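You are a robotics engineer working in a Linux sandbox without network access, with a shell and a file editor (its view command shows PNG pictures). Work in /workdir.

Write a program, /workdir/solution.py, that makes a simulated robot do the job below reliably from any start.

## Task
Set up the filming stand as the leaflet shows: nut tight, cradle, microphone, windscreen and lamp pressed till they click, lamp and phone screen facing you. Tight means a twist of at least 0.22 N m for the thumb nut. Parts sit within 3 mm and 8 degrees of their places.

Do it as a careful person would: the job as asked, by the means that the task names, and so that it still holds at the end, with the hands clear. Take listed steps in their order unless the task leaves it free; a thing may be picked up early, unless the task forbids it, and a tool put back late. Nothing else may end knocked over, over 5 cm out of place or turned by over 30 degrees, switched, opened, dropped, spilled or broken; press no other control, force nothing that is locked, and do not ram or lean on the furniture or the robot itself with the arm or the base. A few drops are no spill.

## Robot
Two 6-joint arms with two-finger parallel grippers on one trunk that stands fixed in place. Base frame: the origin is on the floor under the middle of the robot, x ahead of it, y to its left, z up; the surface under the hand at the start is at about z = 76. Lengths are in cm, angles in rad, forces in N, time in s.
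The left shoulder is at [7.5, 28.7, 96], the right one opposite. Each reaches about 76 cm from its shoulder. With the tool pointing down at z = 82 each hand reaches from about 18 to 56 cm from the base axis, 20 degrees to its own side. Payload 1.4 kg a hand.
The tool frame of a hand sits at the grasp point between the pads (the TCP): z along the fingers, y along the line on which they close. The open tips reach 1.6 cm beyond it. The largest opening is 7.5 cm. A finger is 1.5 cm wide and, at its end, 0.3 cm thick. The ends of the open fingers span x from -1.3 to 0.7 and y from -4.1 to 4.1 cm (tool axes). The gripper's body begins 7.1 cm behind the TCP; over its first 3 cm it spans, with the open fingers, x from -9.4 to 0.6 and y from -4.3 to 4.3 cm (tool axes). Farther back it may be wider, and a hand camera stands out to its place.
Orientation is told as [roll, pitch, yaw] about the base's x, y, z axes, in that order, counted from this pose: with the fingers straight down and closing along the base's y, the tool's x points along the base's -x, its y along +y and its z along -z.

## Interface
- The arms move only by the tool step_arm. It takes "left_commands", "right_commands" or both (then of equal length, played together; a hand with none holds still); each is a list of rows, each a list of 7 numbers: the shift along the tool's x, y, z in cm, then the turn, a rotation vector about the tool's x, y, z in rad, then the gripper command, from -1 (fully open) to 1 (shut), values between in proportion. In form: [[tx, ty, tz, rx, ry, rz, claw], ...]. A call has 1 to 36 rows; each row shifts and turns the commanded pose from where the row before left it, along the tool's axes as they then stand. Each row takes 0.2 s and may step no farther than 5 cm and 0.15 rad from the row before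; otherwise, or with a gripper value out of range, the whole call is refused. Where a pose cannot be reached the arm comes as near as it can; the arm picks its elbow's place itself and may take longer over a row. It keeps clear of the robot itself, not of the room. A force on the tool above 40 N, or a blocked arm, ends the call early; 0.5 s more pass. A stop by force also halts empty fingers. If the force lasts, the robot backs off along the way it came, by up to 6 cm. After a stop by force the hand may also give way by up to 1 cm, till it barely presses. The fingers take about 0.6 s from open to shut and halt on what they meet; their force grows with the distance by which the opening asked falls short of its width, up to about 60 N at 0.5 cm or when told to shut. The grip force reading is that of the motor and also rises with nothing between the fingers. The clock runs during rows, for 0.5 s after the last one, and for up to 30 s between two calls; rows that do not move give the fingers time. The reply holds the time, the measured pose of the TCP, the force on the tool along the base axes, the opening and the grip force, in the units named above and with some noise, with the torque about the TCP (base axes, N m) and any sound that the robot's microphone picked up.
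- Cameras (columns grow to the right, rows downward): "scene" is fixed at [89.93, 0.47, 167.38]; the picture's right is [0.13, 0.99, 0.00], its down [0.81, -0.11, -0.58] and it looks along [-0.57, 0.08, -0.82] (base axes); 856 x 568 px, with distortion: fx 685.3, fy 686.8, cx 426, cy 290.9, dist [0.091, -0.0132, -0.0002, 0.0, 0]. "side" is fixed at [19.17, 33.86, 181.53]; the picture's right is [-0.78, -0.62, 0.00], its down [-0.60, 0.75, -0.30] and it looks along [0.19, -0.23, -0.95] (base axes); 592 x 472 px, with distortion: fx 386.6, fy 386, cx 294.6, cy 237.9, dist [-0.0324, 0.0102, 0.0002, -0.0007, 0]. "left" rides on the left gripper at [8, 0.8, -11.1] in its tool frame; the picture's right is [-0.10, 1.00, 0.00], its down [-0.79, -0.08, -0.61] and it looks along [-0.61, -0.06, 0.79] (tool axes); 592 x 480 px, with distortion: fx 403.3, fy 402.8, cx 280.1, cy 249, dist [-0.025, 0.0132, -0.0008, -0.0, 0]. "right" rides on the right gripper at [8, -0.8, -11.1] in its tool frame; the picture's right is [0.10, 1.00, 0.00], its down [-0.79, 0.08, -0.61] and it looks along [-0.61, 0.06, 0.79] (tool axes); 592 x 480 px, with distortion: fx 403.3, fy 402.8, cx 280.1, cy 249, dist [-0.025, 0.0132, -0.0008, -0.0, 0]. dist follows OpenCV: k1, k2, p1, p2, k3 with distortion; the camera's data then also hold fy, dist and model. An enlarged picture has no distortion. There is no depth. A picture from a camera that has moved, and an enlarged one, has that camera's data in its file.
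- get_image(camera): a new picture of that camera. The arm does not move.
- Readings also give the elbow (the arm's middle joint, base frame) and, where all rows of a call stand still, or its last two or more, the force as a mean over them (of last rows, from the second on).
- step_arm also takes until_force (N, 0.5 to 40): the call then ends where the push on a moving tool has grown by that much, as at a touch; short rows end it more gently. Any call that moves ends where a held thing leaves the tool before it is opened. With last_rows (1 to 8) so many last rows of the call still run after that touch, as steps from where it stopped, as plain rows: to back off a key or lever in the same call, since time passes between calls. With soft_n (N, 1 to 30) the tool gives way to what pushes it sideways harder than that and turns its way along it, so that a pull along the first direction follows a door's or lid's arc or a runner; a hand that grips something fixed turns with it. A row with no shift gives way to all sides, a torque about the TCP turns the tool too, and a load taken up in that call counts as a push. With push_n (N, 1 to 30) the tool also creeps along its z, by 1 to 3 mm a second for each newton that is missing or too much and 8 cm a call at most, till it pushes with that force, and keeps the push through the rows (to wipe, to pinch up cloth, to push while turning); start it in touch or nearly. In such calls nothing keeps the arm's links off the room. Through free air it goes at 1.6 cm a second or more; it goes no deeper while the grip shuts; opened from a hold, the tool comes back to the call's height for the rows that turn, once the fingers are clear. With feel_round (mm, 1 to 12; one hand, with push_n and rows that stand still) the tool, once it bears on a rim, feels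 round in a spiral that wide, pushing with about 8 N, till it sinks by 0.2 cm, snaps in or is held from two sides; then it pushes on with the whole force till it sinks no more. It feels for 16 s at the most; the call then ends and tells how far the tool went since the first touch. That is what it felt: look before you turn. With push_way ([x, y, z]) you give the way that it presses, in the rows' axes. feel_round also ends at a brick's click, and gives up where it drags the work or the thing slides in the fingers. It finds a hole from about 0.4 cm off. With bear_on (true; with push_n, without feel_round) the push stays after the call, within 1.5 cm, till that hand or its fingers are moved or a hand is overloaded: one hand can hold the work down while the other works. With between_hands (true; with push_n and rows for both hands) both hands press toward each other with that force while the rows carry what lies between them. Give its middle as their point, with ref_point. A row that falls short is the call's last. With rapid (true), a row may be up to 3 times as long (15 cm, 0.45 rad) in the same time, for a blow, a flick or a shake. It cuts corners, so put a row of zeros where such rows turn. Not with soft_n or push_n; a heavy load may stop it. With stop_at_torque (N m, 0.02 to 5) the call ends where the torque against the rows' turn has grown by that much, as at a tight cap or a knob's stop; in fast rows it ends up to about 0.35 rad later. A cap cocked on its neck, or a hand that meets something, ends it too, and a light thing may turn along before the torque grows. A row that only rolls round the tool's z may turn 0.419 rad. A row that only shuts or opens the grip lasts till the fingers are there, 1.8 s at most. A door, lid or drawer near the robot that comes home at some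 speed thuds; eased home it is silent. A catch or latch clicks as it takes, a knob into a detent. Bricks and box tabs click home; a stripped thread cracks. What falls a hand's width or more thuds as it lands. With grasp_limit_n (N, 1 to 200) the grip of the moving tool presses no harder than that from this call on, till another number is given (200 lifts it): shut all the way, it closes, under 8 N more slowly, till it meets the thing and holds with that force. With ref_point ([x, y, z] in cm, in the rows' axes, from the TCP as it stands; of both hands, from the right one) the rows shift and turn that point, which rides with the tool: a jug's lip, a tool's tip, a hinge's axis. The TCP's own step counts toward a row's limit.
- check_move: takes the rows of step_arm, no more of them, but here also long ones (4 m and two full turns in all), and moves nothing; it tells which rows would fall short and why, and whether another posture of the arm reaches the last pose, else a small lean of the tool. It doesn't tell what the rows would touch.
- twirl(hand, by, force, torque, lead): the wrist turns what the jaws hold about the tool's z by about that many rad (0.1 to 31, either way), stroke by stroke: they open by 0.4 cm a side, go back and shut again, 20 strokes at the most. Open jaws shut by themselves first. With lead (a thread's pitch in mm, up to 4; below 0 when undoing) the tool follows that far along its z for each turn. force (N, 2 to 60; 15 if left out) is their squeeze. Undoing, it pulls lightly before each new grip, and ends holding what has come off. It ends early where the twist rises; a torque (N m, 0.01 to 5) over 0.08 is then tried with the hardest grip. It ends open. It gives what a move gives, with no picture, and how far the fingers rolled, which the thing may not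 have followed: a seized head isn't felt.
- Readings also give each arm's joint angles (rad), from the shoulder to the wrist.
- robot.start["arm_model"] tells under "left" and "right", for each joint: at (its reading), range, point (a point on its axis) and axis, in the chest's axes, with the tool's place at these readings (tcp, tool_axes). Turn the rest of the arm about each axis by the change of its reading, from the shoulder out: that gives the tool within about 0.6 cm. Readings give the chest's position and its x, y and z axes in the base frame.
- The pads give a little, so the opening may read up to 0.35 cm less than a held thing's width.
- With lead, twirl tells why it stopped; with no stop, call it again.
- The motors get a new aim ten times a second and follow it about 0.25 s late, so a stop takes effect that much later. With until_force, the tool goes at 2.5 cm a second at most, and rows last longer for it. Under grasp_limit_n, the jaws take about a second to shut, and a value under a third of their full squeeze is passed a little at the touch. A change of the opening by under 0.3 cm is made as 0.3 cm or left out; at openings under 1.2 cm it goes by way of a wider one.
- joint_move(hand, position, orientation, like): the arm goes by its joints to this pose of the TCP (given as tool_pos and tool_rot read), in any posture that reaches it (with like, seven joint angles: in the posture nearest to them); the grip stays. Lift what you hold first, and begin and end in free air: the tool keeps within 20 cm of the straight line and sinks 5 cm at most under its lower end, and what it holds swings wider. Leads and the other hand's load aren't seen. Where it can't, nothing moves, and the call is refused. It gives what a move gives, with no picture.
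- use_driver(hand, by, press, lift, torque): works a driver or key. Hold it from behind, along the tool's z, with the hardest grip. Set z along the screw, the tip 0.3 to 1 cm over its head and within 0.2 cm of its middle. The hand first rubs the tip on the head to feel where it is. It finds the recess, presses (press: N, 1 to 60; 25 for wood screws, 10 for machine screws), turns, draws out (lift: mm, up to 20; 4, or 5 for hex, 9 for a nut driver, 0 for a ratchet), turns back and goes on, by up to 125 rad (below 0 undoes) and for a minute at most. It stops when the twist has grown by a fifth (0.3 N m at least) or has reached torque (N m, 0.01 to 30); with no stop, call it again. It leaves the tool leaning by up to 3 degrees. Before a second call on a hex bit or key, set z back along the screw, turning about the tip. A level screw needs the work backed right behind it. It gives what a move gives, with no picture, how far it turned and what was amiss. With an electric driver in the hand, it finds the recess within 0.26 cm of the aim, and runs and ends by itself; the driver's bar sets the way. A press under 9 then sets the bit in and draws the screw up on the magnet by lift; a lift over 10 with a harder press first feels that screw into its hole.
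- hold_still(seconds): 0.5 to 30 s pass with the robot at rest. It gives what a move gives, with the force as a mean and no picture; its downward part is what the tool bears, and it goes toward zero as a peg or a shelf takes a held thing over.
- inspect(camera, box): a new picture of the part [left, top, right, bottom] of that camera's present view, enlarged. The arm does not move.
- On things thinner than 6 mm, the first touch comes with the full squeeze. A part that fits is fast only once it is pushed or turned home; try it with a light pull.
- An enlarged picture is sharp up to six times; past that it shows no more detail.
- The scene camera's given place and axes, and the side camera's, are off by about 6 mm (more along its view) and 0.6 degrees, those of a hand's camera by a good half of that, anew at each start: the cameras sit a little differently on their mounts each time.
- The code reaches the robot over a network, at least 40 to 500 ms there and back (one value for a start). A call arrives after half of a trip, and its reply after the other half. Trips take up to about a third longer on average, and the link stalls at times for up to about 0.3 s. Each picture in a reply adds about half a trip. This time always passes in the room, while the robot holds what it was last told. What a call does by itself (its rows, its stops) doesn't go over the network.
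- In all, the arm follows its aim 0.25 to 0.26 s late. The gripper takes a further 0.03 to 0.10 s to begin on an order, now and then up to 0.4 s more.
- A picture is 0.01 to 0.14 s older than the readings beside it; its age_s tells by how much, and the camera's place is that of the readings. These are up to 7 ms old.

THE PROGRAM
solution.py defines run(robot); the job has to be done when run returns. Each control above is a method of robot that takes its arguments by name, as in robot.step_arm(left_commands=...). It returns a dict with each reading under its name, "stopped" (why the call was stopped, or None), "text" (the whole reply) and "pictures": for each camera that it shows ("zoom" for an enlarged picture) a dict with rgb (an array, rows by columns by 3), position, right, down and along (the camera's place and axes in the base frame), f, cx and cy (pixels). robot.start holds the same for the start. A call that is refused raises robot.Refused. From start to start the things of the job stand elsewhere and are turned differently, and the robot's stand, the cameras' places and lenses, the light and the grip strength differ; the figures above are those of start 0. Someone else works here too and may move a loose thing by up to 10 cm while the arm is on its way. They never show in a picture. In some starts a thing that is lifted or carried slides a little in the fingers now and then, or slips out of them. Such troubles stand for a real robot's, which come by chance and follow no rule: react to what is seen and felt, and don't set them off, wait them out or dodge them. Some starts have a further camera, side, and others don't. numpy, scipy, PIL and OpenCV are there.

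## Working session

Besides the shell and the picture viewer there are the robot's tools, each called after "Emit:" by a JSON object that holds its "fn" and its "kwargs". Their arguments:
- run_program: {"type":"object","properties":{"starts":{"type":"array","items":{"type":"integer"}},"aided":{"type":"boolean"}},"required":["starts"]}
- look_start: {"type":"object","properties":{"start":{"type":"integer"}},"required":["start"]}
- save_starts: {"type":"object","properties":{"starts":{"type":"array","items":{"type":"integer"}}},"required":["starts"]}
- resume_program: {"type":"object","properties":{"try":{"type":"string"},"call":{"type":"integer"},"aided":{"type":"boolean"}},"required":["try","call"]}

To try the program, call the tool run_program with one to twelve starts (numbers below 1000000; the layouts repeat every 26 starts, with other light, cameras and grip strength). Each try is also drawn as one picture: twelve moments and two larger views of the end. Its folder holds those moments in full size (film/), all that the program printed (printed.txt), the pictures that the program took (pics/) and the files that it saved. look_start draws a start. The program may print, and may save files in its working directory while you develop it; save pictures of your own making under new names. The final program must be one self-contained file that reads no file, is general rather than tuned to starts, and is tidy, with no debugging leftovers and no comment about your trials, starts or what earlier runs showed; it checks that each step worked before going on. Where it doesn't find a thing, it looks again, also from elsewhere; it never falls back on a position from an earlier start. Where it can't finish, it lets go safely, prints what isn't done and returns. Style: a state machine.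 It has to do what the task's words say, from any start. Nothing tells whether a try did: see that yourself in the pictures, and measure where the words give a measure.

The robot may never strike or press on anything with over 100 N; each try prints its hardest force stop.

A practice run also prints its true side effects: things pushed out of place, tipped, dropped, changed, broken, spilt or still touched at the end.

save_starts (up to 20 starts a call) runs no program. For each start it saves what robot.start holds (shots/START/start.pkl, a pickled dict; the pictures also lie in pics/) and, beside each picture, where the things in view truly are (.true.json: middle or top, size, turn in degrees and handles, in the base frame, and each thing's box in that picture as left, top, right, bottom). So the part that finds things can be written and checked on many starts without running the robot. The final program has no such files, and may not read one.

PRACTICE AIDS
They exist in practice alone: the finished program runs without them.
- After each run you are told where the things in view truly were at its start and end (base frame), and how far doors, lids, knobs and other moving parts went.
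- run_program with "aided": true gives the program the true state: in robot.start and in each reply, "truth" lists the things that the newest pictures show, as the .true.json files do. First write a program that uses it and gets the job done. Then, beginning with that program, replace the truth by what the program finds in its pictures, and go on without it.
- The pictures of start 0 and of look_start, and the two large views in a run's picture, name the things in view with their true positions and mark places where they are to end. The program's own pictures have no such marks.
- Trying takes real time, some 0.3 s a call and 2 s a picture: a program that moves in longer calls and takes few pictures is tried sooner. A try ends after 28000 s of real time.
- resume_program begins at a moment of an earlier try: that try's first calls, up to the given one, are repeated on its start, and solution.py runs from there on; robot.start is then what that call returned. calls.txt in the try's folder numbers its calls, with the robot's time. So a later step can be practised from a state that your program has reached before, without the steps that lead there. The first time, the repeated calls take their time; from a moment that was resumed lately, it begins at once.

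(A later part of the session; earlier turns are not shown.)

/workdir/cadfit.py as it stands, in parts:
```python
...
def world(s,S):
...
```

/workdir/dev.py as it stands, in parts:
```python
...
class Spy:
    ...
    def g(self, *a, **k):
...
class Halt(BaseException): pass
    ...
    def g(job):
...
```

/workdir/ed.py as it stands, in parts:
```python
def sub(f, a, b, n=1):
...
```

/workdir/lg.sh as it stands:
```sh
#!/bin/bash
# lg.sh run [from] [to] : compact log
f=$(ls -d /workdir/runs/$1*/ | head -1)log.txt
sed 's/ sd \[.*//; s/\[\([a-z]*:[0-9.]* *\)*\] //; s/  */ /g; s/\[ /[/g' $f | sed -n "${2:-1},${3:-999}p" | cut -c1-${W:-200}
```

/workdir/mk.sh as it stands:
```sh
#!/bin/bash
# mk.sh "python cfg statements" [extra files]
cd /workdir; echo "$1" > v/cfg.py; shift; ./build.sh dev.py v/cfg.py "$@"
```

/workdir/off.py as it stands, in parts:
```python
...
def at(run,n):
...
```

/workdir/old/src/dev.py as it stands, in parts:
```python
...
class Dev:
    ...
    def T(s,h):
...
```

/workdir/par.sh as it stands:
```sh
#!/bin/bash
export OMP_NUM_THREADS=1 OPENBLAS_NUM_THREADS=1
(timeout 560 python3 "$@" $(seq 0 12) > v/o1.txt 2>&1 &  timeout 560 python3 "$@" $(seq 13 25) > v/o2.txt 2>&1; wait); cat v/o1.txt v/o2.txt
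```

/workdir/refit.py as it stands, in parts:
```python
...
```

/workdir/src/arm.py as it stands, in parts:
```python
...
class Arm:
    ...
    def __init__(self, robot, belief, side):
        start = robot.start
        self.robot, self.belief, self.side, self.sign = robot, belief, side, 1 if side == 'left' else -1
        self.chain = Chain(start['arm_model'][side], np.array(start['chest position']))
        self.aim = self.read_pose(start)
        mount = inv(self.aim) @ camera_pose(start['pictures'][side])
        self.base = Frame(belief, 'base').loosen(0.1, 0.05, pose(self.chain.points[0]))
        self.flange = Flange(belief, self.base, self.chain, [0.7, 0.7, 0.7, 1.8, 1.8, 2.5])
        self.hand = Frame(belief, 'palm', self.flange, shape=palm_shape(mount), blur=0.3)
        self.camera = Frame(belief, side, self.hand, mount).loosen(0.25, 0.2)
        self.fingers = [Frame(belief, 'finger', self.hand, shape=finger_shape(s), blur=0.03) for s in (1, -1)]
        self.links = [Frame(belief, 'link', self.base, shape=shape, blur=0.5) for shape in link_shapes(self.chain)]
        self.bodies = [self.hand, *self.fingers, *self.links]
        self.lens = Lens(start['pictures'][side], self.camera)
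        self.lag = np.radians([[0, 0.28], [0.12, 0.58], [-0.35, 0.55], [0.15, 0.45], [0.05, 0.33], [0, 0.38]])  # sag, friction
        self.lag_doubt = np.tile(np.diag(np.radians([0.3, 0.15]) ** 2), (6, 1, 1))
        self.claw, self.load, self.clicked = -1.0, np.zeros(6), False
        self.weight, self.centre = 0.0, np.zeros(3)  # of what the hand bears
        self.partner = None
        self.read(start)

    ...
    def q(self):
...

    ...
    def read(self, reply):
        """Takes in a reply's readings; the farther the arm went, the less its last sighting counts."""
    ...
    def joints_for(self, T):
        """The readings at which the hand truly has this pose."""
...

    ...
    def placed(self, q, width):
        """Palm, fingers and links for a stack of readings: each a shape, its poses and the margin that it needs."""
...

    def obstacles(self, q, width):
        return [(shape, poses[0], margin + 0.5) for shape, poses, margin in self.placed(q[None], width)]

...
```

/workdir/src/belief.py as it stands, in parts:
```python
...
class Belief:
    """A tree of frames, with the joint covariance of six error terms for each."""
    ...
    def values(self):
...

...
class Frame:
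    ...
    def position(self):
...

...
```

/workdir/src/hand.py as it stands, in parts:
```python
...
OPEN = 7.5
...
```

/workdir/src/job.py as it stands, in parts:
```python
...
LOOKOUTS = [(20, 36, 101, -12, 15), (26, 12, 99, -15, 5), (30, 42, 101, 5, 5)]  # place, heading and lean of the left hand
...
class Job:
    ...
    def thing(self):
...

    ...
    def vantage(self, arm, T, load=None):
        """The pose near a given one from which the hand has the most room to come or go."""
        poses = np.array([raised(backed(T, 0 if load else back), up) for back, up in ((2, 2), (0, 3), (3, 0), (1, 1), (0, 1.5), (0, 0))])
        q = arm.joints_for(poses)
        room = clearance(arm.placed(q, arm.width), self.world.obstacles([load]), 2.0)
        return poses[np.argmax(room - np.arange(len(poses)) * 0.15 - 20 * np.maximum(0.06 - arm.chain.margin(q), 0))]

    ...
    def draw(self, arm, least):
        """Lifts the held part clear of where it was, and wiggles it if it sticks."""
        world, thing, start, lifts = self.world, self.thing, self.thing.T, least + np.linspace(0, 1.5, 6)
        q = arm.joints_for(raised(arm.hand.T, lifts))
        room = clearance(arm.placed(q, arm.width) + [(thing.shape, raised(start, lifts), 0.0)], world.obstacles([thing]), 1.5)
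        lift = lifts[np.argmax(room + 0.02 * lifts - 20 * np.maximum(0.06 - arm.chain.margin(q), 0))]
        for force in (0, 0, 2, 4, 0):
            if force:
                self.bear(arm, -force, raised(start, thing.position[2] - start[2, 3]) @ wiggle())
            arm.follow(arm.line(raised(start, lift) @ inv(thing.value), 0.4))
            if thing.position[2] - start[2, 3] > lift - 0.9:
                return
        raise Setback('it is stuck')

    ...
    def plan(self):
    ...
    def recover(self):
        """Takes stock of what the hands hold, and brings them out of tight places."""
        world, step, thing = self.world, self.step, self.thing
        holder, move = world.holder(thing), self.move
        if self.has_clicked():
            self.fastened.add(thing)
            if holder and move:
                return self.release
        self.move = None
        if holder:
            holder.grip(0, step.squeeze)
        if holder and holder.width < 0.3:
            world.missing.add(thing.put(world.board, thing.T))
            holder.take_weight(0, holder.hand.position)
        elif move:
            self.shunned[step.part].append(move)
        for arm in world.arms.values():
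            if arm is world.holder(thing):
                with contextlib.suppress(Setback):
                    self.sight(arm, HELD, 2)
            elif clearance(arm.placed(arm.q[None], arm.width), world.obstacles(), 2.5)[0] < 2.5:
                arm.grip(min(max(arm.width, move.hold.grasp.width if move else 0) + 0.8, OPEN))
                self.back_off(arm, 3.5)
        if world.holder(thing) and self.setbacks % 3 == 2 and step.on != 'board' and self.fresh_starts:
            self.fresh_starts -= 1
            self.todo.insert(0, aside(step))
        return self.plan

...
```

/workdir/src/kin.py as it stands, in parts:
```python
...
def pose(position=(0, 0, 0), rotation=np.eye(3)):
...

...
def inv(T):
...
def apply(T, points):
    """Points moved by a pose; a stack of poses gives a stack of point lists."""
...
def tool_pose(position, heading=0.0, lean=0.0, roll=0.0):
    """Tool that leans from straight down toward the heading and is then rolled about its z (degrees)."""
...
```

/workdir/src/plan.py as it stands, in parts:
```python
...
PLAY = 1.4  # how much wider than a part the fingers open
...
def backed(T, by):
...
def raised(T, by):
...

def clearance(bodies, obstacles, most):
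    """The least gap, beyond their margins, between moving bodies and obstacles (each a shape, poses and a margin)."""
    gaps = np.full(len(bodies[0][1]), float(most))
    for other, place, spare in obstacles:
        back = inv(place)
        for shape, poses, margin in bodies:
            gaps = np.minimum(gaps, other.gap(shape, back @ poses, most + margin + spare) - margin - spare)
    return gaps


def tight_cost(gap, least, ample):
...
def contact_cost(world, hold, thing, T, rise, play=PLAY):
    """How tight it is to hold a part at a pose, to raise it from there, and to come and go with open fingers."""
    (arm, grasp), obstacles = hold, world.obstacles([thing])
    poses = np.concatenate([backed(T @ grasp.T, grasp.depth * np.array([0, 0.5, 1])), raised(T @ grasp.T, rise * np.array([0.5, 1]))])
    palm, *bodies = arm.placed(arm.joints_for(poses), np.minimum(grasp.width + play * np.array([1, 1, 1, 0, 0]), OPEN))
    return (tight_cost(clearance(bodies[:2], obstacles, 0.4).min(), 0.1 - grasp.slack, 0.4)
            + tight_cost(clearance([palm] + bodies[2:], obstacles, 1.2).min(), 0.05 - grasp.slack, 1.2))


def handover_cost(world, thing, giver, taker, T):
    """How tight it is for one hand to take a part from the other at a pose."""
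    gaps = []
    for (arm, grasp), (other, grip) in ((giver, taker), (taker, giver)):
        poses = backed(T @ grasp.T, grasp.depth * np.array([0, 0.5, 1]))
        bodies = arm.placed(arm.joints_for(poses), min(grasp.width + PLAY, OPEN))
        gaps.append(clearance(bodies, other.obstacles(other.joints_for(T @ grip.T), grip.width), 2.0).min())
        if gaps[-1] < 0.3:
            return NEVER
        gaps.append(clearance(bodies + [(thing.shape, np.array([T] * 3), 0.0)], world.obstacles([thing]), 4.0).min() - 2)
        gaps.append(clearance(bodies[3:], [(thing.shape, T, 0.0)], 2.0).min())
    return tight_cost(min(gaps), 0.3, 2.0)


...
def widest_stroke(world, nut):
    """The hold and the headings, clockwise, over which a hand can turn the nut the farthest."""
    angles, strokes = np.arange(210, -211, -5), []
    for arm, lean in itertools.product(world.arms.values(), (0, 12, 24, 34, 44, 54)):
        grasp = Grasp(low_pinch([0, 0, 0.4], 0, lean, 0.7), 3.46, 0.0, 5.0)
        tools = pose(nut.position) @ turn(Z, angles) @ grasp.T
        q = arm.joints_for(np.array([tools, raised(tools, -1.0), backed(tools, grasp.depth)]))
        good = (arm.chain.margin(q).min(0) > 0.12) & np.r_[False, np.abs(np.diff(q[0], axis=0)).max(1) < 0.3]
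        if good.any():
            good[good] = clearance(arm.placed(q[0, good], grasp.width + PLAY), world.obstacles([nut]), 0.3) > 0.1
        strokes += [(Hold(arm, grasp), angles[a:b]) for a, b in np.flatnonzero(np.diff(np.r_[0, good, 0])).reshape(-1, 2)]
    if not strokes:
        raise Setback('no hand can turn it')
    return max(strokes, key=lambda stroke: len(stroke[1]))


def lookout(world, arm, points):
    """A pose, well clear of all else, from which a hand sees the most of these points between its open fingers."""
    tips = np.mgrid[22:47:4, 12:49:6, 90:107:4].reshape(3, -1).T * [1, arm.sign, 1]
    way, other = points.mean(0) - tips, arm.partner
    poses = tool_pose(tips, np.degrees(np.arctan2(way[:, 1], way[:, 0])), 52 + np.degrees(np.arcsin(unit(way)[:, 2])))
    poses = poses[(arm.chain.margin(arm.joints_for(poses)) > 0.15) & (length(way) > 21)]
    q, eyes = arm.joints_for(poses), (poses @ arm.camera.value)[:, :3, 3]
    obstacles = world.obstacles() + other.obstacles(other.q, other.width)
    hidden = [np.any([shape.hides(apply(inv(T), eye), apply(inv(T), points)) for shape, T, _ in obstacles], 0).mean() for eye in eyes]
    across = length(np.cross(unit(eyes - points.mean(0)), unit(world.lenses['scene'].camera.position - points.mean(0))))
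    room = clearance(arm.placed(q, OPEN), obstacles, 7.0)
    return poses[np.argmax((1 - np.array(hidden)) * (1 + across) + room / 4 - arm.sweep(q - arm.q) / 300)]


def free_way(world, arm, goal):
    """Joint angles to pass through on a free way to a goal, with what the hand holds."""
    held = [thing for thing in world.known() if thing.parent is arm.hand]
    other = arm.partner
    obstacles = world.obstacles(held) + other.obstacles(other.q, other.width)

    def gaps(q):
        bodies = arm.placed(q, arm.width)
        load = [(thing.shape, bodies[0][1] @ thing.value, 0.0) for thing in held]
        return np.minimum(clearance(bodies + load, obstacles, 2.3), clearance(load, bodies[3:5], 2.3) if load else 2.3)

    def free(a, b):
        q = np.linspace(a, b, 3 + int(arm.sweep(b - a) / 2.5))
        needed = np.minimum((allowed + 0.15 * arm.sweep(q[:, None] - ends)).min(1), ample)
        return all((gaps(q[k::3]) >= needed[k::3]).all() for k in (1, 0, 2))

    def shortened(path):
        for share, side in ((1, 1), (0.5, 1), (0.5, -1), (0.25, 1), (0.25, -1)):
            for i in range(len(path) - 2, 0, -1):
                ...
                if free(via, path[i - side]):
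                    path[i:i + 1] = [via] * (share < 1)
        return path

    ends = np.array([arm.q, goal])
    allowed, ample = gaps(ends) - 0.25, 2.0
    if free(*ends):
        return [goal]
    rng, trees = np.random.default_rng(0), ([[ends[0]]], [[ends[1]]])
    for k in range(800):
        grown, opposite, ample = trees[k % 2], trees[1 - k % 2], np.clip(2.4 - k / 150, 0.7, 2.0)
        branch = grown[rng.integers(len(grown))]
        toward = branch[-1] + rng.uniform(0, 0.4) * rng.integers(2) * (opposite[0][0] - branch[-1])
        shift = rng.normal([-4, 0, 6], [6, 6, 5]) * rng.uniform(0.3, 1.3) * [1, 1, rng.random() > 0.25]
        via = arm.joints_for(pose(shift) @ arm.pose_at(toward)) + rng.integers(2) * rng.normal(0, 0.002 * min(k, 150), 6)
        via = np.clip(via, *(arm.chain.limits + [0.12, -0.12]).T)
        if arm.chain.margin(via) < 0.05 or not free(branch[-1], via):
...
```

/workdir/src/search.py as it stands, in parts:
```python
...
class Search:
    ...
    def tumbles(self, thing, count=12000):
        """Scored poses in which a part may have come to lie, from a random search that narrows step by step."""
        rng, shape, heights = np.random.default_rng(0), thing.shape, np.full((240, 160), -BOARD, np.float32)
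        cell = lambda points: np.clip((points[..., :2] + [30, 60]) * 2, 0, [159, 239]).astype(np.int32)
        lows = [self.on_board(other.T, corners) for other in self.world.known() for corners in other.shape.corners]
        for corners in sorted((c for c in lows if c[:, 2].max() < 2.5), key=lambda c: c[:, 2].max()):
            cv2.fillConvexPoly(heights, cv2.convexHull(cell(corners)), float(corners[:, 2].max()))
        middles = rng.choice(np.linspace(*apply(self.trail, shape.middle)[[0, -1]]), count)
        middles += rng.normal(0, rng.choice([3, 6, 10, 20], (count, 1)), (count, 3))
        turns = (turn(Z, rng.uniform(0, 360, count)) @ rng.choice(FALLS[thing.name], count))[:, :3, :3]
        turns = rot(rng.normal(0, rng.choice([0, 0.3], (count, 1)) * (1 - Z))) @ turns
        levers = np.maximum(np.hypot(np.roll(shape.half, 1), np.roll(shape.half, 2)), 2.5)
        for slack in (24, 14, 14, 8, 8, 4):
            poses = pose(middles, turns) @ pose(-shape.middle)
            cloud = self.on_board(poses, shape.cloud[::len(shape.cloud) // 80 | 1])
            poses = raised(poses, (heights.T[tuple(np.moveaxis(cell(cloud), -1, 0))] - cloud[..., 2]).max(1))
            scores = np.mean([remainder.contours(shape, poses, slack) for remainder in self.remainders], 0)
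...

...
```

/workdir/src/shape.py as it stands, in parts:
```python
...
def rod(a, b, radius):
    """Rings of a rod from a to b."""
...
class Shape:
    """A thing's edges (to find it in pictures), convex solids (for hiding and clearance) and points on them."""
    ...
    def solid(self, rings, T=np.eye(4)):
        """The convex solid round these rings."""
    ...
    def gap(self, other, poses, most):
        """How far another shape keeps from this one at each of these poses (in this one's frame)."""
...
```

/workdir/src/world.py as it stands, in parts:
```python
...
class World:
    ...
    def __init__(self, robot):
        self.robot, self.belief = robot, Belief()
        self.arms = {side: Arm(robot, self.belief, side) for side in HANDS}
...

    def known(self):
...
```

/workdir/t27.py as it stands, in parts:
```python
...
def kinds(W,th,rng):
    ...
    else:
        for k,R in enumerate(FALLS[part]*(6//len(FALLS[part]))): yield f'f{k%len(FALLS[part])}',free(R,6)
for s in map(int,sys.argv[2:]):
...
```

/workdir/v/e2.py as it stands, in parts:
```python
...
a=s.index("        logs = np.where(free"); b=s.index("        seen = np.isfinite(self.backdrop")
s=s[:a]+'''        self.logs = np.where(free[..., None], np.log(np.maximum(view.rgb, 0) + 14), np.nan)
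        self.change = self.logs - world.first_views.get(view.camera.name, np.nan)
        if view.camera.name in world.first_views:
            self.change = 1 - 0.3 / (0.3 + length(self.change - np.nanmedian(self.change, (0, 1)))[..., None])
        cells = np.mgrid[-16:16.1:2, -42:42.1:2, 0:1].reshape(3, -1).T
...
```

View /workdir/runs/036_start76/film.png

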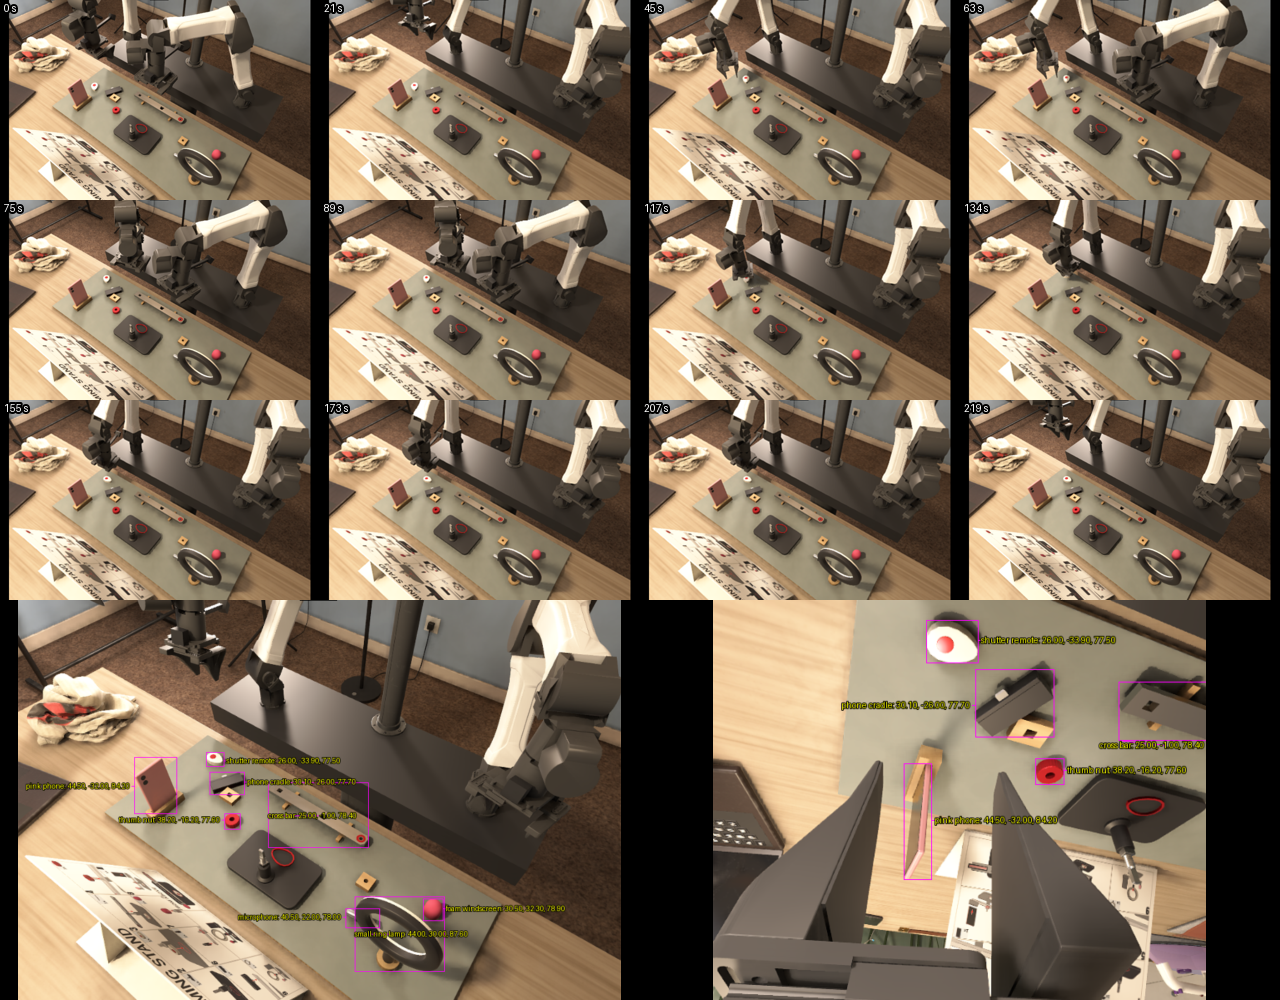

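```bash
cd /workdir && grep -h "out of reach" runs/*/log.txt | sed 's/.*(row [0-9]*: //; s/; short.*//' | sort | uniq -c; grep -l "robot's body" runs/*/log.txt; cat > t29.py <<'E'
exec(open('off.py').read())
for n in (47,51,54,57,60,63):
    job=at('036_start76',n); W=job.world; a=W.arms['right']; B=a.placed(a.q[None],a.width)
    print(n,a.q.round(2),a.hand.position.round(1),'cam',a.camera.position.round(1),'rail',apply(a.hand.T,[-9.2,0,-8]).round(1),[round(float(clearance(B[:3],[(s,P[0],0.)],8)[0]),1) for s,P,_ in B[3:5]],round(float(clearance(B[:3],[(W.trunk,pose(),0.)],8)[0]),1))
print(a.chain.points)
E
python3 t29.py; grep -n "would meet" -A1 runs/036_start76/calls.txt | head -5; ls runs/036_start76/film
```

```text
      1 the arm can't take that pose from this posture
     24 the arm would meet the robot's body
runs/027_start5/log.txt
runs/036_start76/log.txt
47 [-0.01 -0.15  2.48  0.82  1.74 -0.16] [ 21.1 -33.9  86.1] cam [ 13.9 -34.   96.6] rail [ 30.2 -31.   93.5] [0.1, -0.4] 2.9
51 [-0.01 -0.16  2.48  0.82  1.74 -0.15] [ 21.  -33.9  86. ] cam [ 13.9 -33.9  96.6] rail [ 30.2 -31.   93.5] [0.1, -0.4] 2.9
54 [-0.02 -0.15  2.48  0.8   1.74 -0.12] [ 21.3 -33.9  85.9] cam [ 14.  -33.6  96.3] rail [ 30.5 -31.3  93.4] [0.0, -0.4] 3.2
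57 [-0.02 -0.15  2.48  0.8   1.74 -0.13] [ 21.4 -33.9  85.9] cam [ 14.  -33.6  96.3] rail [ 30.5 -31.3  93.4] [0.0, -0.4] 3.2
60 [-0.02 -0.15  2.48  0.8   1.74 -0.12] [ 21.3 -33.9  85.8] cam [ 14.  -33.6  96.3] rail [ 30.6 -31.4  93.4] [0.0, -0.4] 3.2
63 [-0.02 -0.15  2.48  0.8   1.74 -0.12] [ 21.3 -33.9  85.8] cam [ 14.  -33.6  96.3] rail [ 30.6 -31.4  93.4] [0.0, -0.4] 3.2
[[  6.01 -30.    91.92]
 [  8.01 -29.88  96.01]
 [  6.55 -29.96 122.37]
 [ 31.72 -28.44 123.12]
 [ 35.69 -28.2  115.73]
 [ 31.76 -28.41 112.19]]
00_0s.png
01_21s.png
02_45s.png
03_63s.png
04_75s.png
05_89s.png
06_117s.png
07_134s.png
08_155s.png
09_173s.png
10_207s.png
11_219s.png
```

```bash
cd /workdir && cat > v/e102.py <<'E'
exec(open('ed.py').read())
clear = '''def clearance(bodies, obstacles, most):
    """The least gap, beyond their margins, between moving bodies and obstacles (each a shape, poses and a margin)."""
    gaps = np.full(len(bodies[0][1]), float(most))
    for other, place, spare in obstacles:
        back = inv(place)
        for shape, poses, margin in bodies:
            gaps = np.minimum(gaps, other.gap(shape, back @ poses, most + margin + spare) - margin - spare)
    return gaps
'''
sub('plan', clear + '\n\n', '')
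open('src/shape.py','a').write('\n\n' + clear)
sub('arm', '''        self.bodies = [self.hand, *self.fingers, *self.links]
''', '''        self.bodies = [self.hand, *self.fingers, *self.links]
        self.pedestal = Shape(2.0).solid(rod(self.chain.points[0] - 6 * Z, self.chain.points[1], 4.0))
''')
sub('arm', '''    def obstacles(self, q, width):
''', '''    def room(self, q, width, obstacles, most, held=None):
        """How far the arm and what it holds keep from obstacles, and from its own upper links, at a stack of readings."""
        palm, _, _, upper, forearm, _ = bodies = self.placed(q, width)
        load = [(held.shape, palm[1] @ held.value, 0.0)] if held else []
        pairs = (bodies + load, obstacles), (bodies[:3] + load, [upper, (self.pedestal, pose(), 0.8)]), (load, [forearm])
        return np.min([clearance(moving, others, most) for moving, others in pairs if moving], 0)

    def obstacles(self, q, width):
''')
sub('plan', '''    palm, *bodies = arm.placed(arm.joints_for(poses), np.minimum(grasp.width + play * np.array([1, 1, 1, 0, 0]), OPEN))
    return (tight_cost(clearance(bodies[:2], obstacles, 0.4).min(), 0.1 - grasp.slack, 0.4)
            + tight_cost(clearance([palm] + bodies[2:], obstacles, 1.2).min(), 0.05 - grasp.slack, 1.2))
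''', '''    q, widths = arm.joints_for(poses), np.minimum(grasp.width + play * np.array([1, 1, 1, 0, 0]), OPEN)
    palm, *bodies = arm.placed(q, widths)
    return (tight_cost(clearance(bodies[:2], obstacles, 0.4).min(), 0.1 - grasp.slack, 0.4)
            + tight_cost(clearance([palm] + bodies[2:], obstacles, 1.2).min(), 0.05 - grasp.slack, 1.2)
            + tight_cost(arm.room(q, widths, [], 1.2).min(), 0.0, 1.2))
''')
sub('plan', '''        poses = backed(T @ grasp.T, grasp.depth * np.array([0, 0.5, 1]))
        bodies = arm.placed(arm.joints_for(poses), min(grasp.width + PLAY, OPEN))
''', '''        q, width = arm.joints_for(backed(T @ grasp.T, grasp.depth * np.array([0, 0.5, 1]))), min(grasp.width + PLAY, OPEN)
        bodies = arm.placed(q, width)
''')
sub('plan', '''        gaps.append(clearance(bodies[3:], [(thing.shape, T, 0.0)], 2.0).min())
''', '''        gaps += [clearance(bodies[3:], [(thing.shape, T, 0.0)], 2.0).min(), arm.room(q, width, [], 2.0).min()]
''')
sub('plan', 'clearance(arm.placed(q[0, good], grasp.width + PLAY), world.obstacles([nut]), 0.3)', 'arm.room(q[0, good], grasp.width + PLAY, world.obstacles([nut]), 0.3)')
sub('plan', 'clearance(arm.placed(q, OPEN), obstacles, 7.0)', 'arm.room(q, OPEN, obstacles, 7.0)')
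sub('plan', '''    held = [thing for thing in world.known() if thing.parent is arm.hand]
    other = arm.partner
    obstacles = world.obstacles(held) + other.obstacles(other.q, other.width)

    def gaps(q):
        bodies = arm.placed(q, arm.width)
        load = [(thing.shape, bodies[0][1] @ thing.value, 0.0) for thing in held]
        return np.minimum(clearance(bodies + load, obstacles, 2.3), clearance(load, bodies[3:5], 2.3) if load else 2.3)
''', '''    held, other = next((thing for thing in world.known() if thing.parent is arm.hand), None), arm.partner
    obstacles = world.obstacles([held]) + other.obstacles(other.q, other.width)

    def gaps(q):
        return arm.room(q, arm.width, obstacles, 2.3, held)
''')
sub('plan', "rng, trees = np.random.default_rng(0), ([[ends[0]]], [[ends[1]]])", "rng, trees = world.rng, ([[ends[0]]], [[ends[1]]])")
sub('search', "rng, shape, heights = np.random.default_rng(0), thing.shape", "rng, shape, heights = self.world.rng, thing.shape")
sub('world', "self.robot, self.belief = robot, Belief()", "self.robot, self.belief, self.rng = robot, Belief(), np.random.default_rng(0)")
sub('job', "room = clearance(arm.placed(q, arm.width), self.world.obstacles([load]), 2.0)", "room = arm.room(q, arm.width, self.world.obstacles([load]), 2.0)")
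sub('job', "room = clearance(arm.placed(q, arm.width) + [(thing.shape, raised(start, lifts), 0.0)], world.obstacles([thing]), 1.5)", "room = arm.room(q, arm.width, world.obstacles([thing]), 1.5, thing)")
sub('job', "elif clearance(arm.placed(arm.q[None], arm.width), world.obstacles(), 2.5)[0] < 2.5:", "elif arm.room(arm.q[None], arm.width, world.obstacles(), 2.5)[0] < 2.5:")
E
python3 v/e102.py && ./mk.sh pass && cat > t29.py <<'E'
exec(open('off.py').read())
out=lambda *a:print(*a)
for n in (23,36,43,47):
    job=at('036_start76',n); W=job.world; a=W.arms['right']; job.plan(); arm,g=job.move.hold
    if n!=36:
        way=free_way(W,arm,arm.joints_for(job.vantage(arm,backed(job.thing.T@g.T,g.depth))))
        P=[arm.q,*way]; print(n,len(way),[arm.room(np.linspace(p,q,12),arm.width,[],5).round(1) for p,q in zip(P,P[1:])])
for a in W.arms.values(): print([a.room(a.joints_for(tool_pose([x,y*a.sign,z],h*a.sign,l))[None],7.5,[],9) for x,y,z,h,l in LOOKOUTS])
E
python3 t29.py; W=200 ./lg.sh 036_start68 1 999 | grep -n "cradle" | head -5
```

```text
  route R3.3[0.  0.6 2.3] [ 25.3 -35.4  79.2] h-177 l1 > [ 33.8 -33.8  79.2] h-135 l0 _ R3.3[0.  0.4 2.3] [ 33.8 -34.   79.2] h-135 l0 > [39.4 -0.  80.6] h-174 l0 cost 6.8
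23 1 [array([5., 5., 5., 5., 5., 5., 5., 5., 5., 5., 5., 5.])]
  route R3.3[-0.   0.7  2.2] [ 25.3 -35.3  81.8] h-142 l0 > [ 25.7 -34.9  79.1] h103 l1 _ R3.3[ 0.  -0.1  2.3] [ 25.7 -34.1  79.2] h-91 l24 > [39.4 -0.5 80.6] h90 l24 cost 6.3
  route R3.3[ 0.  -0.1  2.3] [ 25.7 -34.   79.2] h-91 l24 > [39.4 -0.5 80.6] h90 l24 cost 1.8
43 2 [array([5. , 5. , 5. , 5. , 5. , 5. , 5. , 5. , 3.2, 2.7, 1.8, 2.6]), array([2.6, 1.9, 2.3, 2.3, 3.7, 5. , 5. , 5. , 5. , 5. , 5. , 5. ])]
  route R3.3[ 0.  -0.1  2.3] [ 25.7 -34.   79.2] h-91 l24 > [39.4 -0.5 80.6] h90 l24 cost 1.8
47 3 [array([-0.7, -0.3,  0.2,  0.6,  1.1,  1.4,  1.9,  2.4,  2.9,  3.5,  4. ,  5. ]), array([5. , 5. , 2.7, 2.6, 2.7, 2.3, 1.7, 2. , 2.3, 2.2, 2. , 1.9]), array([1.9, 1.8, 2.3, 2.8, 5. , 5. , 5. , 5. , 5. , 5. , 5. , 5. ])]
[array([3.83]), array([4.49]), array([4.69])]
[array([4.47]), array([5.21]), array([4.65])]
2: closer cradle [(0.33, [29.0, -1.0, 78.0]), (0.29, [30.0, -4.0, 78.0]), (0.25, [31.0, -1.0, 78.0]), (0.23, [31.0, 1.0, 78.0])] -> 0.70
153:== 254 cradle plan clock 589 real 1245 cpu 104 mem 388
158:== 254 cradle recover clock 589 real 1251 cpu 110 mem 388
159:== 254 cradle plan clock 589 real 1251 cpu 110 mem 388
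160:== 254 cradle search clock 589 real 1251 cpu 110 mem 388
```

```bash
cd /workdir && W=230 ./lg.sh 036_start68 153 200; n=$(grep -n "did not click" runs/036_start70/log.txt | cut -d: -f1); echo; W=160 ./lg.sh 036_start70 $((n-24)) $((n+32))
```

```text
== 254 cradle plan clock 589 real 1245 cpu 104 mem 388
 route cost 1001.1
 route cost 1001.1
 route cost 1001.1
 !! SETBACK no hold takes it to its place
== 254 cradle recover clock 589 real 1251 cpu 110 mem 388
== 254 cradle plan clock 589 real 1251 cpu 110 mem 388
== 254 cradle search clock 589 real 1251 cpu 110 mem 388
 closer cradle [(0.42, [30.0, -1.0, 78.0]), (0.4, [30.0, -1.0, 78.0]), (0.38, [29.0, -1.0, 77.0]), (0.37, [29.0, -1.0, 78.0])] -> 0.66
 find cra 0.66 [29. -1.3 77.1] up[-0.9 -0. 0.4]
== 267 cradle plan clock 607 real 1318 cpu 140 mem 549
 route L3.5[-1.8 -1. 2.3] [29.3 -2.2 79.2] h-67 l27 > [36.7 45.1 79.4] h-2 l28 _ L3.2[-1.1 -3.2 1.6] [39. 45.6 78.7] h167 l0 > [53.2 -6.7 85.2] h-2 l90 cost 14.2
== 267 cradle pick clock 607 real 1322 cpu 144 mem 549
 272 see cradle 0.61 v39 togrip [-1.8 4.6 -58.8]mm [-0.4 2.1 0.2]
 274 settle False in 2 err [-0. -1. -2.1] 0.4deg margin 0.97
 275 see cradle 0.67 v70 togrip [0.7 -0.9 -20. ]mm [0.3 0.3 0.1]
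 277 settle False in 2 err [0.1 -3. 1.9] 0.6deg margin 0.99
 278 see cradle 0.68 v101 togrip [-1.8 1.3 -0.5]mm [-0.1 -0.6 -0.5]
 280 settle True in 2 err [0.1 -0.1 0.4] 0.9deg margin 0.97
 >> 281 stopped in row 1 (left hand): the held thing left the tool; the commanded pose is now the measured one
 !! SETBACK stopped in row 1 (left hand): the held thing left the tool; the commanded pose is now the measured one
== 283 cradle recover clock 673 real 1378 cpu 150 mem 549
== 285 cradle plan clock 677 real 1382 cpu 150 mem 549
 route L3.5[-1.8 -2.1 2.3] [29.3 -3.3 79.2] h-3 l9 > [37.6 9.6 79.3] h-61 l16 _ L3.2[-1.1 -3.2 1.6] [38.9 9.6 78.6] h171 l0 > [53.2 -6.7 85.2] h-2 l90 cost 14.2
== 285 cradle pick clock 677 real 1386 cpu 155 mem 549
 289 see cradle 0.66 v136 togrip [5.4 4.2 -68. ]mm [-8.8 -1.6 -8.7]
== 290 cradle plan clock 691 real 1401 cpu 157 mem 549
 route L3.2[-1.1 -3.2 1.6] [27.9 -4.5 78.2] h0 l16 > [53.2 -6.7 85.2] h-2 l90 cost 2.7
== 290 cradle pick clock 691 real 1402 cpu 158 mem 549
 294 see cradle 0.59 v141 togrip [3.4 4.1 -66.8]mm [0.2 0.4 -0.1]
 296 settle True in 2 err [-0.6 -0.2 0.8] 0.3deg margin 0.81
 297 see cradle 0.71 v153 togrip [-2.4 -2.1 -23. ]mm [-1. 0.7 -0. ]
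 298 settle True in 1 err [0.5 0.9 -0.8] 0.2deg margin 0.83
 299 see cradle 0.69 v153 togrip [1.5 0.1 0.9]mm [0.3 0. 0.1]
 300 settle True in 1 err [0.5 0.3 -1.2] 0.8deg margin 0.82
 301 grip left 0.0 45 -> 3.12 39.9
 304 see cradle 0.69 v153 inhand 
== 304 cradle plan clock 711 real 1437 cpu 164 mem 549
 route L3.2[-1.2 -3.2 1.6] [27.7 -4.4 80.6] h-3 l16 > [53.1 -6.6 85.2] h-3 l89 cost 2.7
== 304 cradle seat clock 711 real 1438 cpu 165 mem 549
 310 see cradle 0.83 v153 inhand [-1.1 0.6 -0.1]mm [0.1 -0.7 0.4] toseat [-2. -2. 42.4]mm [0.1 0.2 -0.6]
 313 settle True in 3 err [0.5 0.1 0.1] 0.5deg margin 0.47
 316 see cradle 0.82 v153 inhand [-0.3 0.2 -0. ]mm [-0. 0.3 0. ] toseat [0.2 0.1 11.1]mm [0.2 -0. -0.3]
 316 settle True in 0 err [0.2 0.1 0.1] 0.4deg margin 0.47
 317 push rows 3 F [-1.5 2.9 1.8] M [0.04 0.02 0.01] w 3.12 off [-0.6 -1.7 8. ]
 318 push rows 20 F [0.1 -0.3 0.8] M [0.02 -0.02 0.02] w 3.12 off [0.6 0.2 6.9]
 319 push rows 20 F [0.8 -1.7 2.4] M [0.11 -0.05 0.05] w 3.12 off [0. -0.7 5.2]
 320 push rows 2 F [0.6 -2.8 -1.3] M [-0.01 -0.02 -0.03] w 3.12 off [0.5 0. 6.5]

== 313 windscreen pick clock 648 real 1446 cpu 152 mem 368
 317 see windscreen 0.84 togrip [-6.7 1.6 -86.2]mm [-1. 0.3 -0.3]
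 319 settle False in 2 err [-1.1 0.3 -2.3] 0.8deg margin 0.62
 320 see windscreen 0.78 togrip [1.3 1. -36.7]mm [-0.3 0.8 -0.5]
 322 settle True in 2 err [-0.6 -1.1 -1.4] 0.4deg margin 0.58
 323 see windscreen 0.85 togrip [1.9 -0.4 0.3]mm [0.3 0.2 0.2]
 324 settle True in 1 err [0.3 0. -0.2] 0.4deg margin 0.58
 325 grip left 0.0 12 -> 2.46 8.4
 328 see windscreen 0.85 inhand 
== 328 windscreen plan clock 672 real 1485 cpu 158 mem 368
 route L3.4[-0.4 -0.4 2.4] [31.9 26.2 81.8] h44 l24 > [43.9 10.4 90.1] h-67 l24 cost 0.7
== 328 windscreen seat clock 672 real 1486 cpu 159 mem 368
 331 see windscreen 0.77 inhand [-1. -0.6 0.7]mm [0.2 0.9 0.3] toseat [-1. -2.7 55.2]mm [0. 1.4 0.4]
 334 settle False in 3 err [-1.8 1.2 -2.5] 0.8deg margin 0.66
 337 see windscreen 0.78 inhand [0.3 -0.1 -0.1]mm [-0.8 -0.3 -0.5] toseat [1.2 -2.9 22.6]mm [-1.4 0.4 -1.3]
 339 settle False in 2 err [-0.4 0.7 -1.8] 1.4deg margin 0.67
 340 push rows 7 F [1.4 0.3 -0.4] M [0. 0. 0.01] w 3.21 off [-0.5 -0.1 5.1]
 343 see windscreen 0.78 inhand [0.1 -0.1 -0.1]mm [-0.4 -0.3 0.1] toseat [-0.3 -0.7 4.8]mm [-0.6 0.1 -0.1]
== 343 windscreen press clock 692 real 1538 cpu 162 mem 368
 >> 344 heard: snap
 344 push rows 3 F [-0.9 0.2 8.5] M [0.06 -0.03 -0.02] w 3.21 off [-0.4 -0.4 -1.5]
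 >> 345 heard: pop
 345 push rows 6 F [-1.4 -0.2 -0.8] M [-0.03 0.05 0.04] w 3.21 off [-0.5 0.3 0.2]
 347 see windscreen 0.81 inhand [0. -0.1 0.1]mm [-0.1 -0.2 0.3] toseat [-0.3 0.2 0.3]mm [-0.6 -0.1 0.2]
 !! SETBACK it did not click
== 347 windscreen recover clock 696 real 1557 cpu 163 mem 368
 348 grip left 0.0 12 -> 3.21 12.7
 351 see windscreen 0.78 inhand [-0.1 -0. 0. ]mm [-0. 0.2 0.6] toseat [-0.4 0.2 0.4]mm [-0.6 0.2 0.7]
== 351 windscreen plan clock 699 real 1566 cpu 164 mem 368
 route L3.4[-0.3 -0.3 2.4] [44. 10.3 90.1] h-66 l25 > [43.9 10.3 90. ] h-66 l25 cost 2.2
== 351 windscreen seat clock 699 real 1567 cpu 164 mem 368
 358 see windscreen 0.80 inhand [0.1 -0.3 -0. ]mm [-0.5 -0.3 1.1] toseat [-0.6 -0.4 52.6]mm [-1. -0. 1.6]
 361 settle False in 3 err [0. 0.7 -2. ] 0.4deg margin 0.70
 364 see windscreen 0.75 inhand [-0.1 0.1 0. ]mm [0. 0.1 1.2] toseat [-0.7 -0.1 24.2]mm [0.2 0.4 0.6]
 366 settle False in 2 err [-0.9 0.3 -1.3] 0.4deg margin 0.70
 367 push rows 7 F [0.1 0.4 0.7] M [-0.01 0.02 0.02] w 3.21 off [-1.2 0.5 10.7]
 368 push rows 20 F [2.4 -0.6 -0.1] M [0. -0.05 0.04] w 3.21 off [-0.4 -1.8 7.2]
 369 push rows 2 F [1.5 0.3 -0.4] M [0.08 -0.02 -0.01] w 3.21 off [-1.9 -1. 6.9]
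 372 see windscreen 0.76 inhand [0.6 0.5 -0.2]mm [1. -0.7 0.4] toseat [-0.6 -0.8 6.3]mm [0.6 -0.2 0. ]
== 372 windscreen press clock 727 real 1649 cpu 169 mem 368
 373 push rows 3 F [0.6 -0.4 8.1] M [0.03 0.01 0. ] w 3.21 off [0.3 -0.5 -0.2]
 374 push rows 3 F [-2. 0.8 7.6] M [0.02 -0.02 0.06] w 3.21 off [-0.7 -0.1 -0.7]
 >> 375 heard: snap
 375 push rows 3 F [1.2 -1.7 9.6] M [-0.02 -0.02 0.03] w 3.21 off [-0.6 -0.4 -1.8]
 376 push rows 6 F [-2.2 0.4 -1. ] M [0.02 -0.22 -0.05] w 3.21 off [0.1 0.4 -0.1]
== 376 windscreen release clock 734 real 1671 cpu 169 mem 368
 380 see windscreen 0.77 toseat [0.4 -0.1 0.5]mm [0.2 0.3 0.1]
== 380 phone plan clock 738 real 1678 cpu 170 mem 368
 route R7.2[-0.5 0. 7.8] [42.8 -33.2 84.5] h90 l30 > [43. -14. 92.] h-2 l30 cost 3.4
== 380 phone pick clock 738 real 1679 cpu 170 mem 368
 385 see phone 0.67 togrip [-3.7 -5. -108.3]mm [-2.3 -0.5 -4.8]
 386 settle True in 1 err [0.3 0.9 -0.4] 0.7deg margin 0.30
 387 see phone 0.74 togrip [1. -0.8 -57.6]mm [-0.3 -0.2 -0.3]
 390 settle True in 3 err [0. 0.8 -1.1] 1.1deg margin 0.29
 391 settle True in 1 err [0.6 -0.3 0.2] 0.2deg margin 0.40
 392 see phone 0.88 togrip [0.1 -1.1 -0.8]mm [0.2 -0.3 -0.1]
 392 settle True in 0 err [1. -0.6 0.6] 0.4deg margin 0.40
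```

```bash
cd /workdir && sed -e 's/^    if s not in .*$//' -e "s/        for k,R in enumerate(FALLS\[part\]\*(6\/\/len(FALLS\[part\]))): yield f'f{k%len(FALLS\[part\])}',free(R,6)/        h0=home\n        for k,R in enumerate(FALLS[part]*(6\/\/len(FALLS[part]))):\n            home=h0+rng.uniform(0,.8)*(np.array([7.8,0,0])-h0); yield f'f{k%len(FALLS[part])}',free(R,6)/" t27.py > t30.py && (for p in nut cradle microphone windscreen; do echo $p; ./par.sh t30.py $p; done > v/t30.txt 2>&1 &) ; sleep 575; cat v/t30.txt | cut -c1-150
```

```text
nut
0 [42. 10.] f0:L f1:FAIL[57, 0] f0:L f1:FAIL[52, -5] f0:R f1:FAIL[54, -3]
1 [42.  5.] f0:R f1:FAIL[50, -9] f0:++L f1:++L f0:L f1:FAIL[48, -8]
2 [42. 10.] f0:R f1:FAIL[54, -4] f0:L f1:FAIL[55, 6] f0:L f1:++R
3 [42.  0.] f0:R f1:FAIL[48, -15] f0:R f1:FAIL[58, -23] f0:R f1:FAIL[58, -11]
4 [47. 10.] f0:FAIL[60, 8] f1:R f0:L f1:L f0:L f1:FAIL[43, 1]
5 [37. 15.] f0:L f1:++L f0:L f1:FAIL[27, -18] f0:L f1:R
6 [42. -5.] f0:R f1:FAIL[51, -18] f0:R f1:FAIL[39, -16] f0:R f1:R
7 [47.  5.] f0:L f1:FAIL[54, -10] f0:L f1:R_L f0:L f1:++R
8 [42. 15.] f0:L f1:FAIL[55, 5] f0:L f1:FAIL[52, 2] f0:++L f1:FAIL[51, -2]
9 [47.  5.] f0:L f1:R f0:L f1:+R f0:L f1:R
10 [52.  0.] f0:R f1:++R f0:R f1:FAIL[54, -13] f0:R f1:R
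11 [52.  5.] f0:R f1:FAIL[51, -11] f0:L f1:L f0:L f1:R
12 [42.  5.] f0:R f1:FAIL[55, -10] f0:R f1:++R f0:R f1:FAIL[56, -2]
13 [42. 10.] f0:L f1:++L f0:L f1:R f0:L f1:FAIL[46, -3]
14 [52.  0.] f0:++R f1:++R f0:R_R f1:FAIL[46, -8] f0:R f1:FAIL[49, -9]
15 [47.  0.] f0:R f1:FAIL[58, -28] f0:++R f1:FAIL[63, -3] f0:R f1:L
16 [47. 10.] f0:FAIL[62, -2] f1:FAIL[61, 4] f0:+R_L f1:FAIL[63, 12] f0:L f1:FAIL[62, -1]
17 [47. 10.] f0:++L f1:FAIL[50, -5] f0:R f1:FAIL[62, 3] f0:R f1:FAIL[57, -3]
18 [37.  0.] f0:R f1:++R f0:L f1:L f0:R f1:FAIL[49, -13]
19 [47. -5.] f0:R f1:FAIL[44, -22] f0:R f1:++R f0:R f1:R
20 [42.  0.] f0:R f1:FAIL[53, -20] f0:R f1:R f0:R f1:FAIL[58, -23]
21 [52.  5.] f0:L f1:FAIL[63, -14] f0:FAIL[63, -7] f1:FAIL[62, -35] f0:+R_L f1:FAIL[54, -29]
22 [42. -5.] f0:R f1:FAIL[58, 3] f0:R f1:FAIL[55, -5] f0:R f1:FAIL[55, -20]
23 [42. -5.] f0:R f1:FAIL[40, -17] f0:R f1:FAIL[57, -27] f0:R f1:R
24 [37.  0.] f0:R f1:FAIL[46, -16] f0:+R f1:L f0:R f1:++R
25 [37. 15.] f0:R f1:FAIL[40, 0] f0:L f1:R f0:++L f1:FAIL[46, 2]
cradle
```

```bash
cd /workdir && sleep 578; sed -n '28,$p' v/t30.txt | cut -c1-150 | wc -l
```

```text
81
```

```bash
cd /workdir && sleep 560; sed -n '28,$p' v/t30.txt | cut -c1-150
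```

```text
cradle
0 [42. 10.] f0:R_L f1:+R^L f2:L^R f0:R_L f1:R^L f2:R_L
1 [42.  5.] f0:L f1:R^L f2:R f0:L f1:++R^L f2:R
2 [42. 10.] f0:R_L f1:R^L f2:R f0:R_L f1:+R^L f2:R^L
3 [42.  0.] f0:R_L f1:R^L f2:R_L f0:R_L f1:R^L f2:L_L
4 [47. 10.] f0:R_L f1:R^L f2:R_L f0:R_L f1:R^L f2:L^R
5 [37. 15.] f0:L^R f1:++L^R^L f2:++L^R f0:R^L f1:R^L f2:R^L
6 [42. -5.] f0:R_L f1:R^L f2:R f0:R_L f1:+R^L_L f2:R
7 [47.  5.] f0:R_L f1:FAIL[60, -5] f2:R f0:R_L f1:R^L f2:L_L
8 [42. 15.] f0:R_L f1:R^L f2:L f0:R_L f1:R^L f2:L^R
9 [47.  5.] f0:R_L f1:+R^L f2:R_L f0:R_L f1:+R^L f2:R
10 [52.  0.] f0:R_L f1:++R^L_L f2:R_L f0:R_L f1:+R^L f2:+R_L
11 [52.  5.] f0:R_L f1:L^R_L f2:R_L f0:R_L f1:R^L_L f2:L_L
12 [42.  5.] f0:R_L f1:R^L f2:R f0:R_L f1:R^L f2:R_L
13 [42. 10.] f0:FAIL[56, 3] f1:++L^R f2:R^L f0:R_L f1:+R^L f2:L
14 [52.  0.] f0:R_L f1:R^L f2:L_L f0:R_L f1:R^L_L f2:L_L
15 [47.  0.] f0:R_L f1:R^L_L f2:R_L f0:R_L f1:R^L f2:R^L
16 [47. 10.] f0:L f1:L^R f2:R_L f0:L_L f1:L^R f2:L_L
17 [47. 10.] f0:R_L f1:R^L f2:R_L f0:R_L f1:R^L f2:R
18 [37.  0.] f0:R^L f1:R^L f2:R^L f0:R^L f1:R^L f2:L^R
19 [47. -5.] f0:R_L^R f1:+R^L^R f2:L^R f0:R_L^R f1:R^L^R f2:L^R
20 [42.  0.] f0:R_L f1:R^L f2:R^L f0:R_L f1:R^L f2:R
21 [52.  5.] f0:L f1:++L^R_L f2:++L^R_L f0:R_L f1:+R^L f2:L_L
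22 [42. -5.] f0:R_L f1:+L^R f2:R^L f0:R_L f1:R^L_L f2:R_L
23 [42. -5.] f0:R_L f1:++R^L_L f2:R^L f0:R_L f1:+R^L_L f2:R
24 [37.  0.] f0:R^L f1:R^L f2:R^L f0:R^L f1:R^L f2:R^L
25 [37. 15.] f0:R^L f1:R^L f2:R^L f0:R^L f1:R^L f2:L
microphone
0 [42. 10.] f0:+L f0:L f0:L_L f0:L f0:L_R f0:L_R
1 [42.  5.] f0:L_L f0:L_L f0:L_R f0:L_L f0:L f0:L
2 [42. 10.] f0:L f0:L_L f0:L f0:++L_L f0:L f0:L
3 [42.  0.] f0:L_L f0:L f0:L_L f0:L f0:L_L f0:L
4 [47. 10.] f0:L_L f0:L_L f0:L f0:L f0:L_L f0:L_L
5 [37. 15.] f0:L f0:L_R f0:L f0:L f0:L_L f0:L
6 [42. -5.] f0:L_L f0:L f0:R_R f0:L_L f0:R f0:R
7 [47.  5.] f0:L f0:L_L f0:L f0:L f0:+L_R f0:L
8 [42. 15.] f0:L_L f0:L_L f0:L_L f0:L_L f0:L f0:L_L
9 [47.  5.] f0:L f0:++L_R f0:L f0:+L f0:L_L f0:+L_R
10 [52.  0.] f0:+L f0:L_R f0:L f0:L f0:L f0:+L_L
11 [52.  5.] f0:L_L f0:++L_L f0:L f0:+L_L f0:L_L f0:L
12 [42.  5.] f0:L f0:L_L f0:L f0:L f0:L_L f0:L
13 [42. 10.] f0:L_L f0:L f0:L_L f0:L_R f0:L f0:L_L
14 [52.  0.] f0:R f0:L f0:FAIL[58, 23] f0:L f0:L f0:++L_L
15 [47.  0.] f0:L f0:+L f0:L f0:+L f0:L_R f0:L
16 [47. 10.] f0:L_L f0:+L_L f0:L_L f0:L f0:L_L f0:L_L
17 [47. 10.] f0:L f0:L_L f0:L_L f0:L_R f0:L_L f0:L_L
18 [37.  0.] f0:L_R f0:++L_R f0:L_R f0:L f0:L f0:R_L
19 [47. -5.] f0:L_R f0:L f0:R f0:L_R f0:L f0:L
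20 [42.  0.] f0:L_L f0:L_R f0:+L_L f0:L_R f0:L_R f0:L
21 [52.  5.] f0:++L_L f0:FAIL[60, 30] f0:L f0:L_L f0:L f0:L
22 [42. -5.] f0:L_R f0:R_R f0:L_R f0:R f0:R_R f0:++L_R
23 [42. -5.] f0:L f0:L f0:R f0:L f0:L_R f0:R
24 [37.  0.] f0:R_L f0:+L_R f0:L_R f0:L f0:L_L f0:L
25 [37. 15.] f0:L_R f0:L_R f0:L_L f0:L_R f0:L_L f0:L_R
windscreen
0 [42. 10.] f0:L f1:FAIL[47, 23] f0:L f1:L f0:L f1:FAIL[49, 28]
1 [42.  5.] f0:L f1:++L f0:L f1:L f0:L f1:FAIL[39, 17]
2 [42. 10.] f0:L f1:FAIL[50, 25] f0:L f1:FAIL[46, 28] f0:L f1:++L
3 [42.  0.] f0:L f1:+L f0:L f1:L f0:L f1:L
4 [47. 10.] f0:++L f1:L f0:L f1:L f0:L f1:FAIL[52, 32]
5 [37. 15.] f0:L f1:L f0:L f1:L f0:L f1:L
6 [42. -5.] f0:L f1:L f0:L f1:L f0:L f1:L
7 [47.  5.] f0:L f1:FAIL[48, 22] f0:L f1:L f0:L f1:L
8 [42. 15.] f0:L f1:L f0:L f1:+L f0:L f1:L
9 [47.  5.] f0:L f1:L f0:L f1:L f0:L f1:L
10 [52.  0.] f0:FAIL[61, 13] f1:FAIL[63, 13] f0:L f1:L f0:L f1:L
11 [52.  5.] f0:L f1:+L f0:L f1:L f0:L f1:L
12 [42.  5.] f0:L f1:L f0:L f1:FAIL[49, 20] f0:L f1:L
13 [42. 10.] f0:L f1:++L f0:L f1:L f0:L f1:L
14 [52.  0.] f0:L f1:FAIL[56, 20] f0:++L f1:FAIL[53, 13] f0:++L f1:L
15 [47.  0.] f0:L f1:FAIL[60, 9] f0:L f1:L f0:L f1:FAIL[48, 25]
16 [47. 10.] f0:L f1:L f0:L f1:L f0:L f1:FAIL[56, 25]
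17 [47. 10.] f0:L f1:FAIL[54, 25] f0:L f1:L f0:L f1:L
18 [37.  0.] f0:L f1:FAIL[42, 25] f0:L f1:L f0:L f1:FAIL[38, 20]
19 [47. -5.] f0:L f1:+L f0:L f1:+L f0:L f1:FAIL[58, 14]
20 [42.  0.] f0:L f1:L f0:L f1:L f0:+L_L f1:FAIL[42, 22]
21 [52.  5.] f0:L f1:FAIL[62, 24] f0:L f1:FAIL[53, 22] f0:L f1:L
22 [42. -5.] f0:L f1:FAIL[54, 15] f0:L f1:R f0:L f1:FAIL[38, 20]
23 [42. -5.] f0:+L f1:L f0:L f1:+L f0:L f1:++L
24 [37.  0.] f0:L f1:FAIL[36, 23] f0:L f1:L f0:L f1:+L
25 [37. 15.] f0:L f1:FAIL[45, 32] f0:L f1:FAIL[50, 35] f0:L f1:L
```

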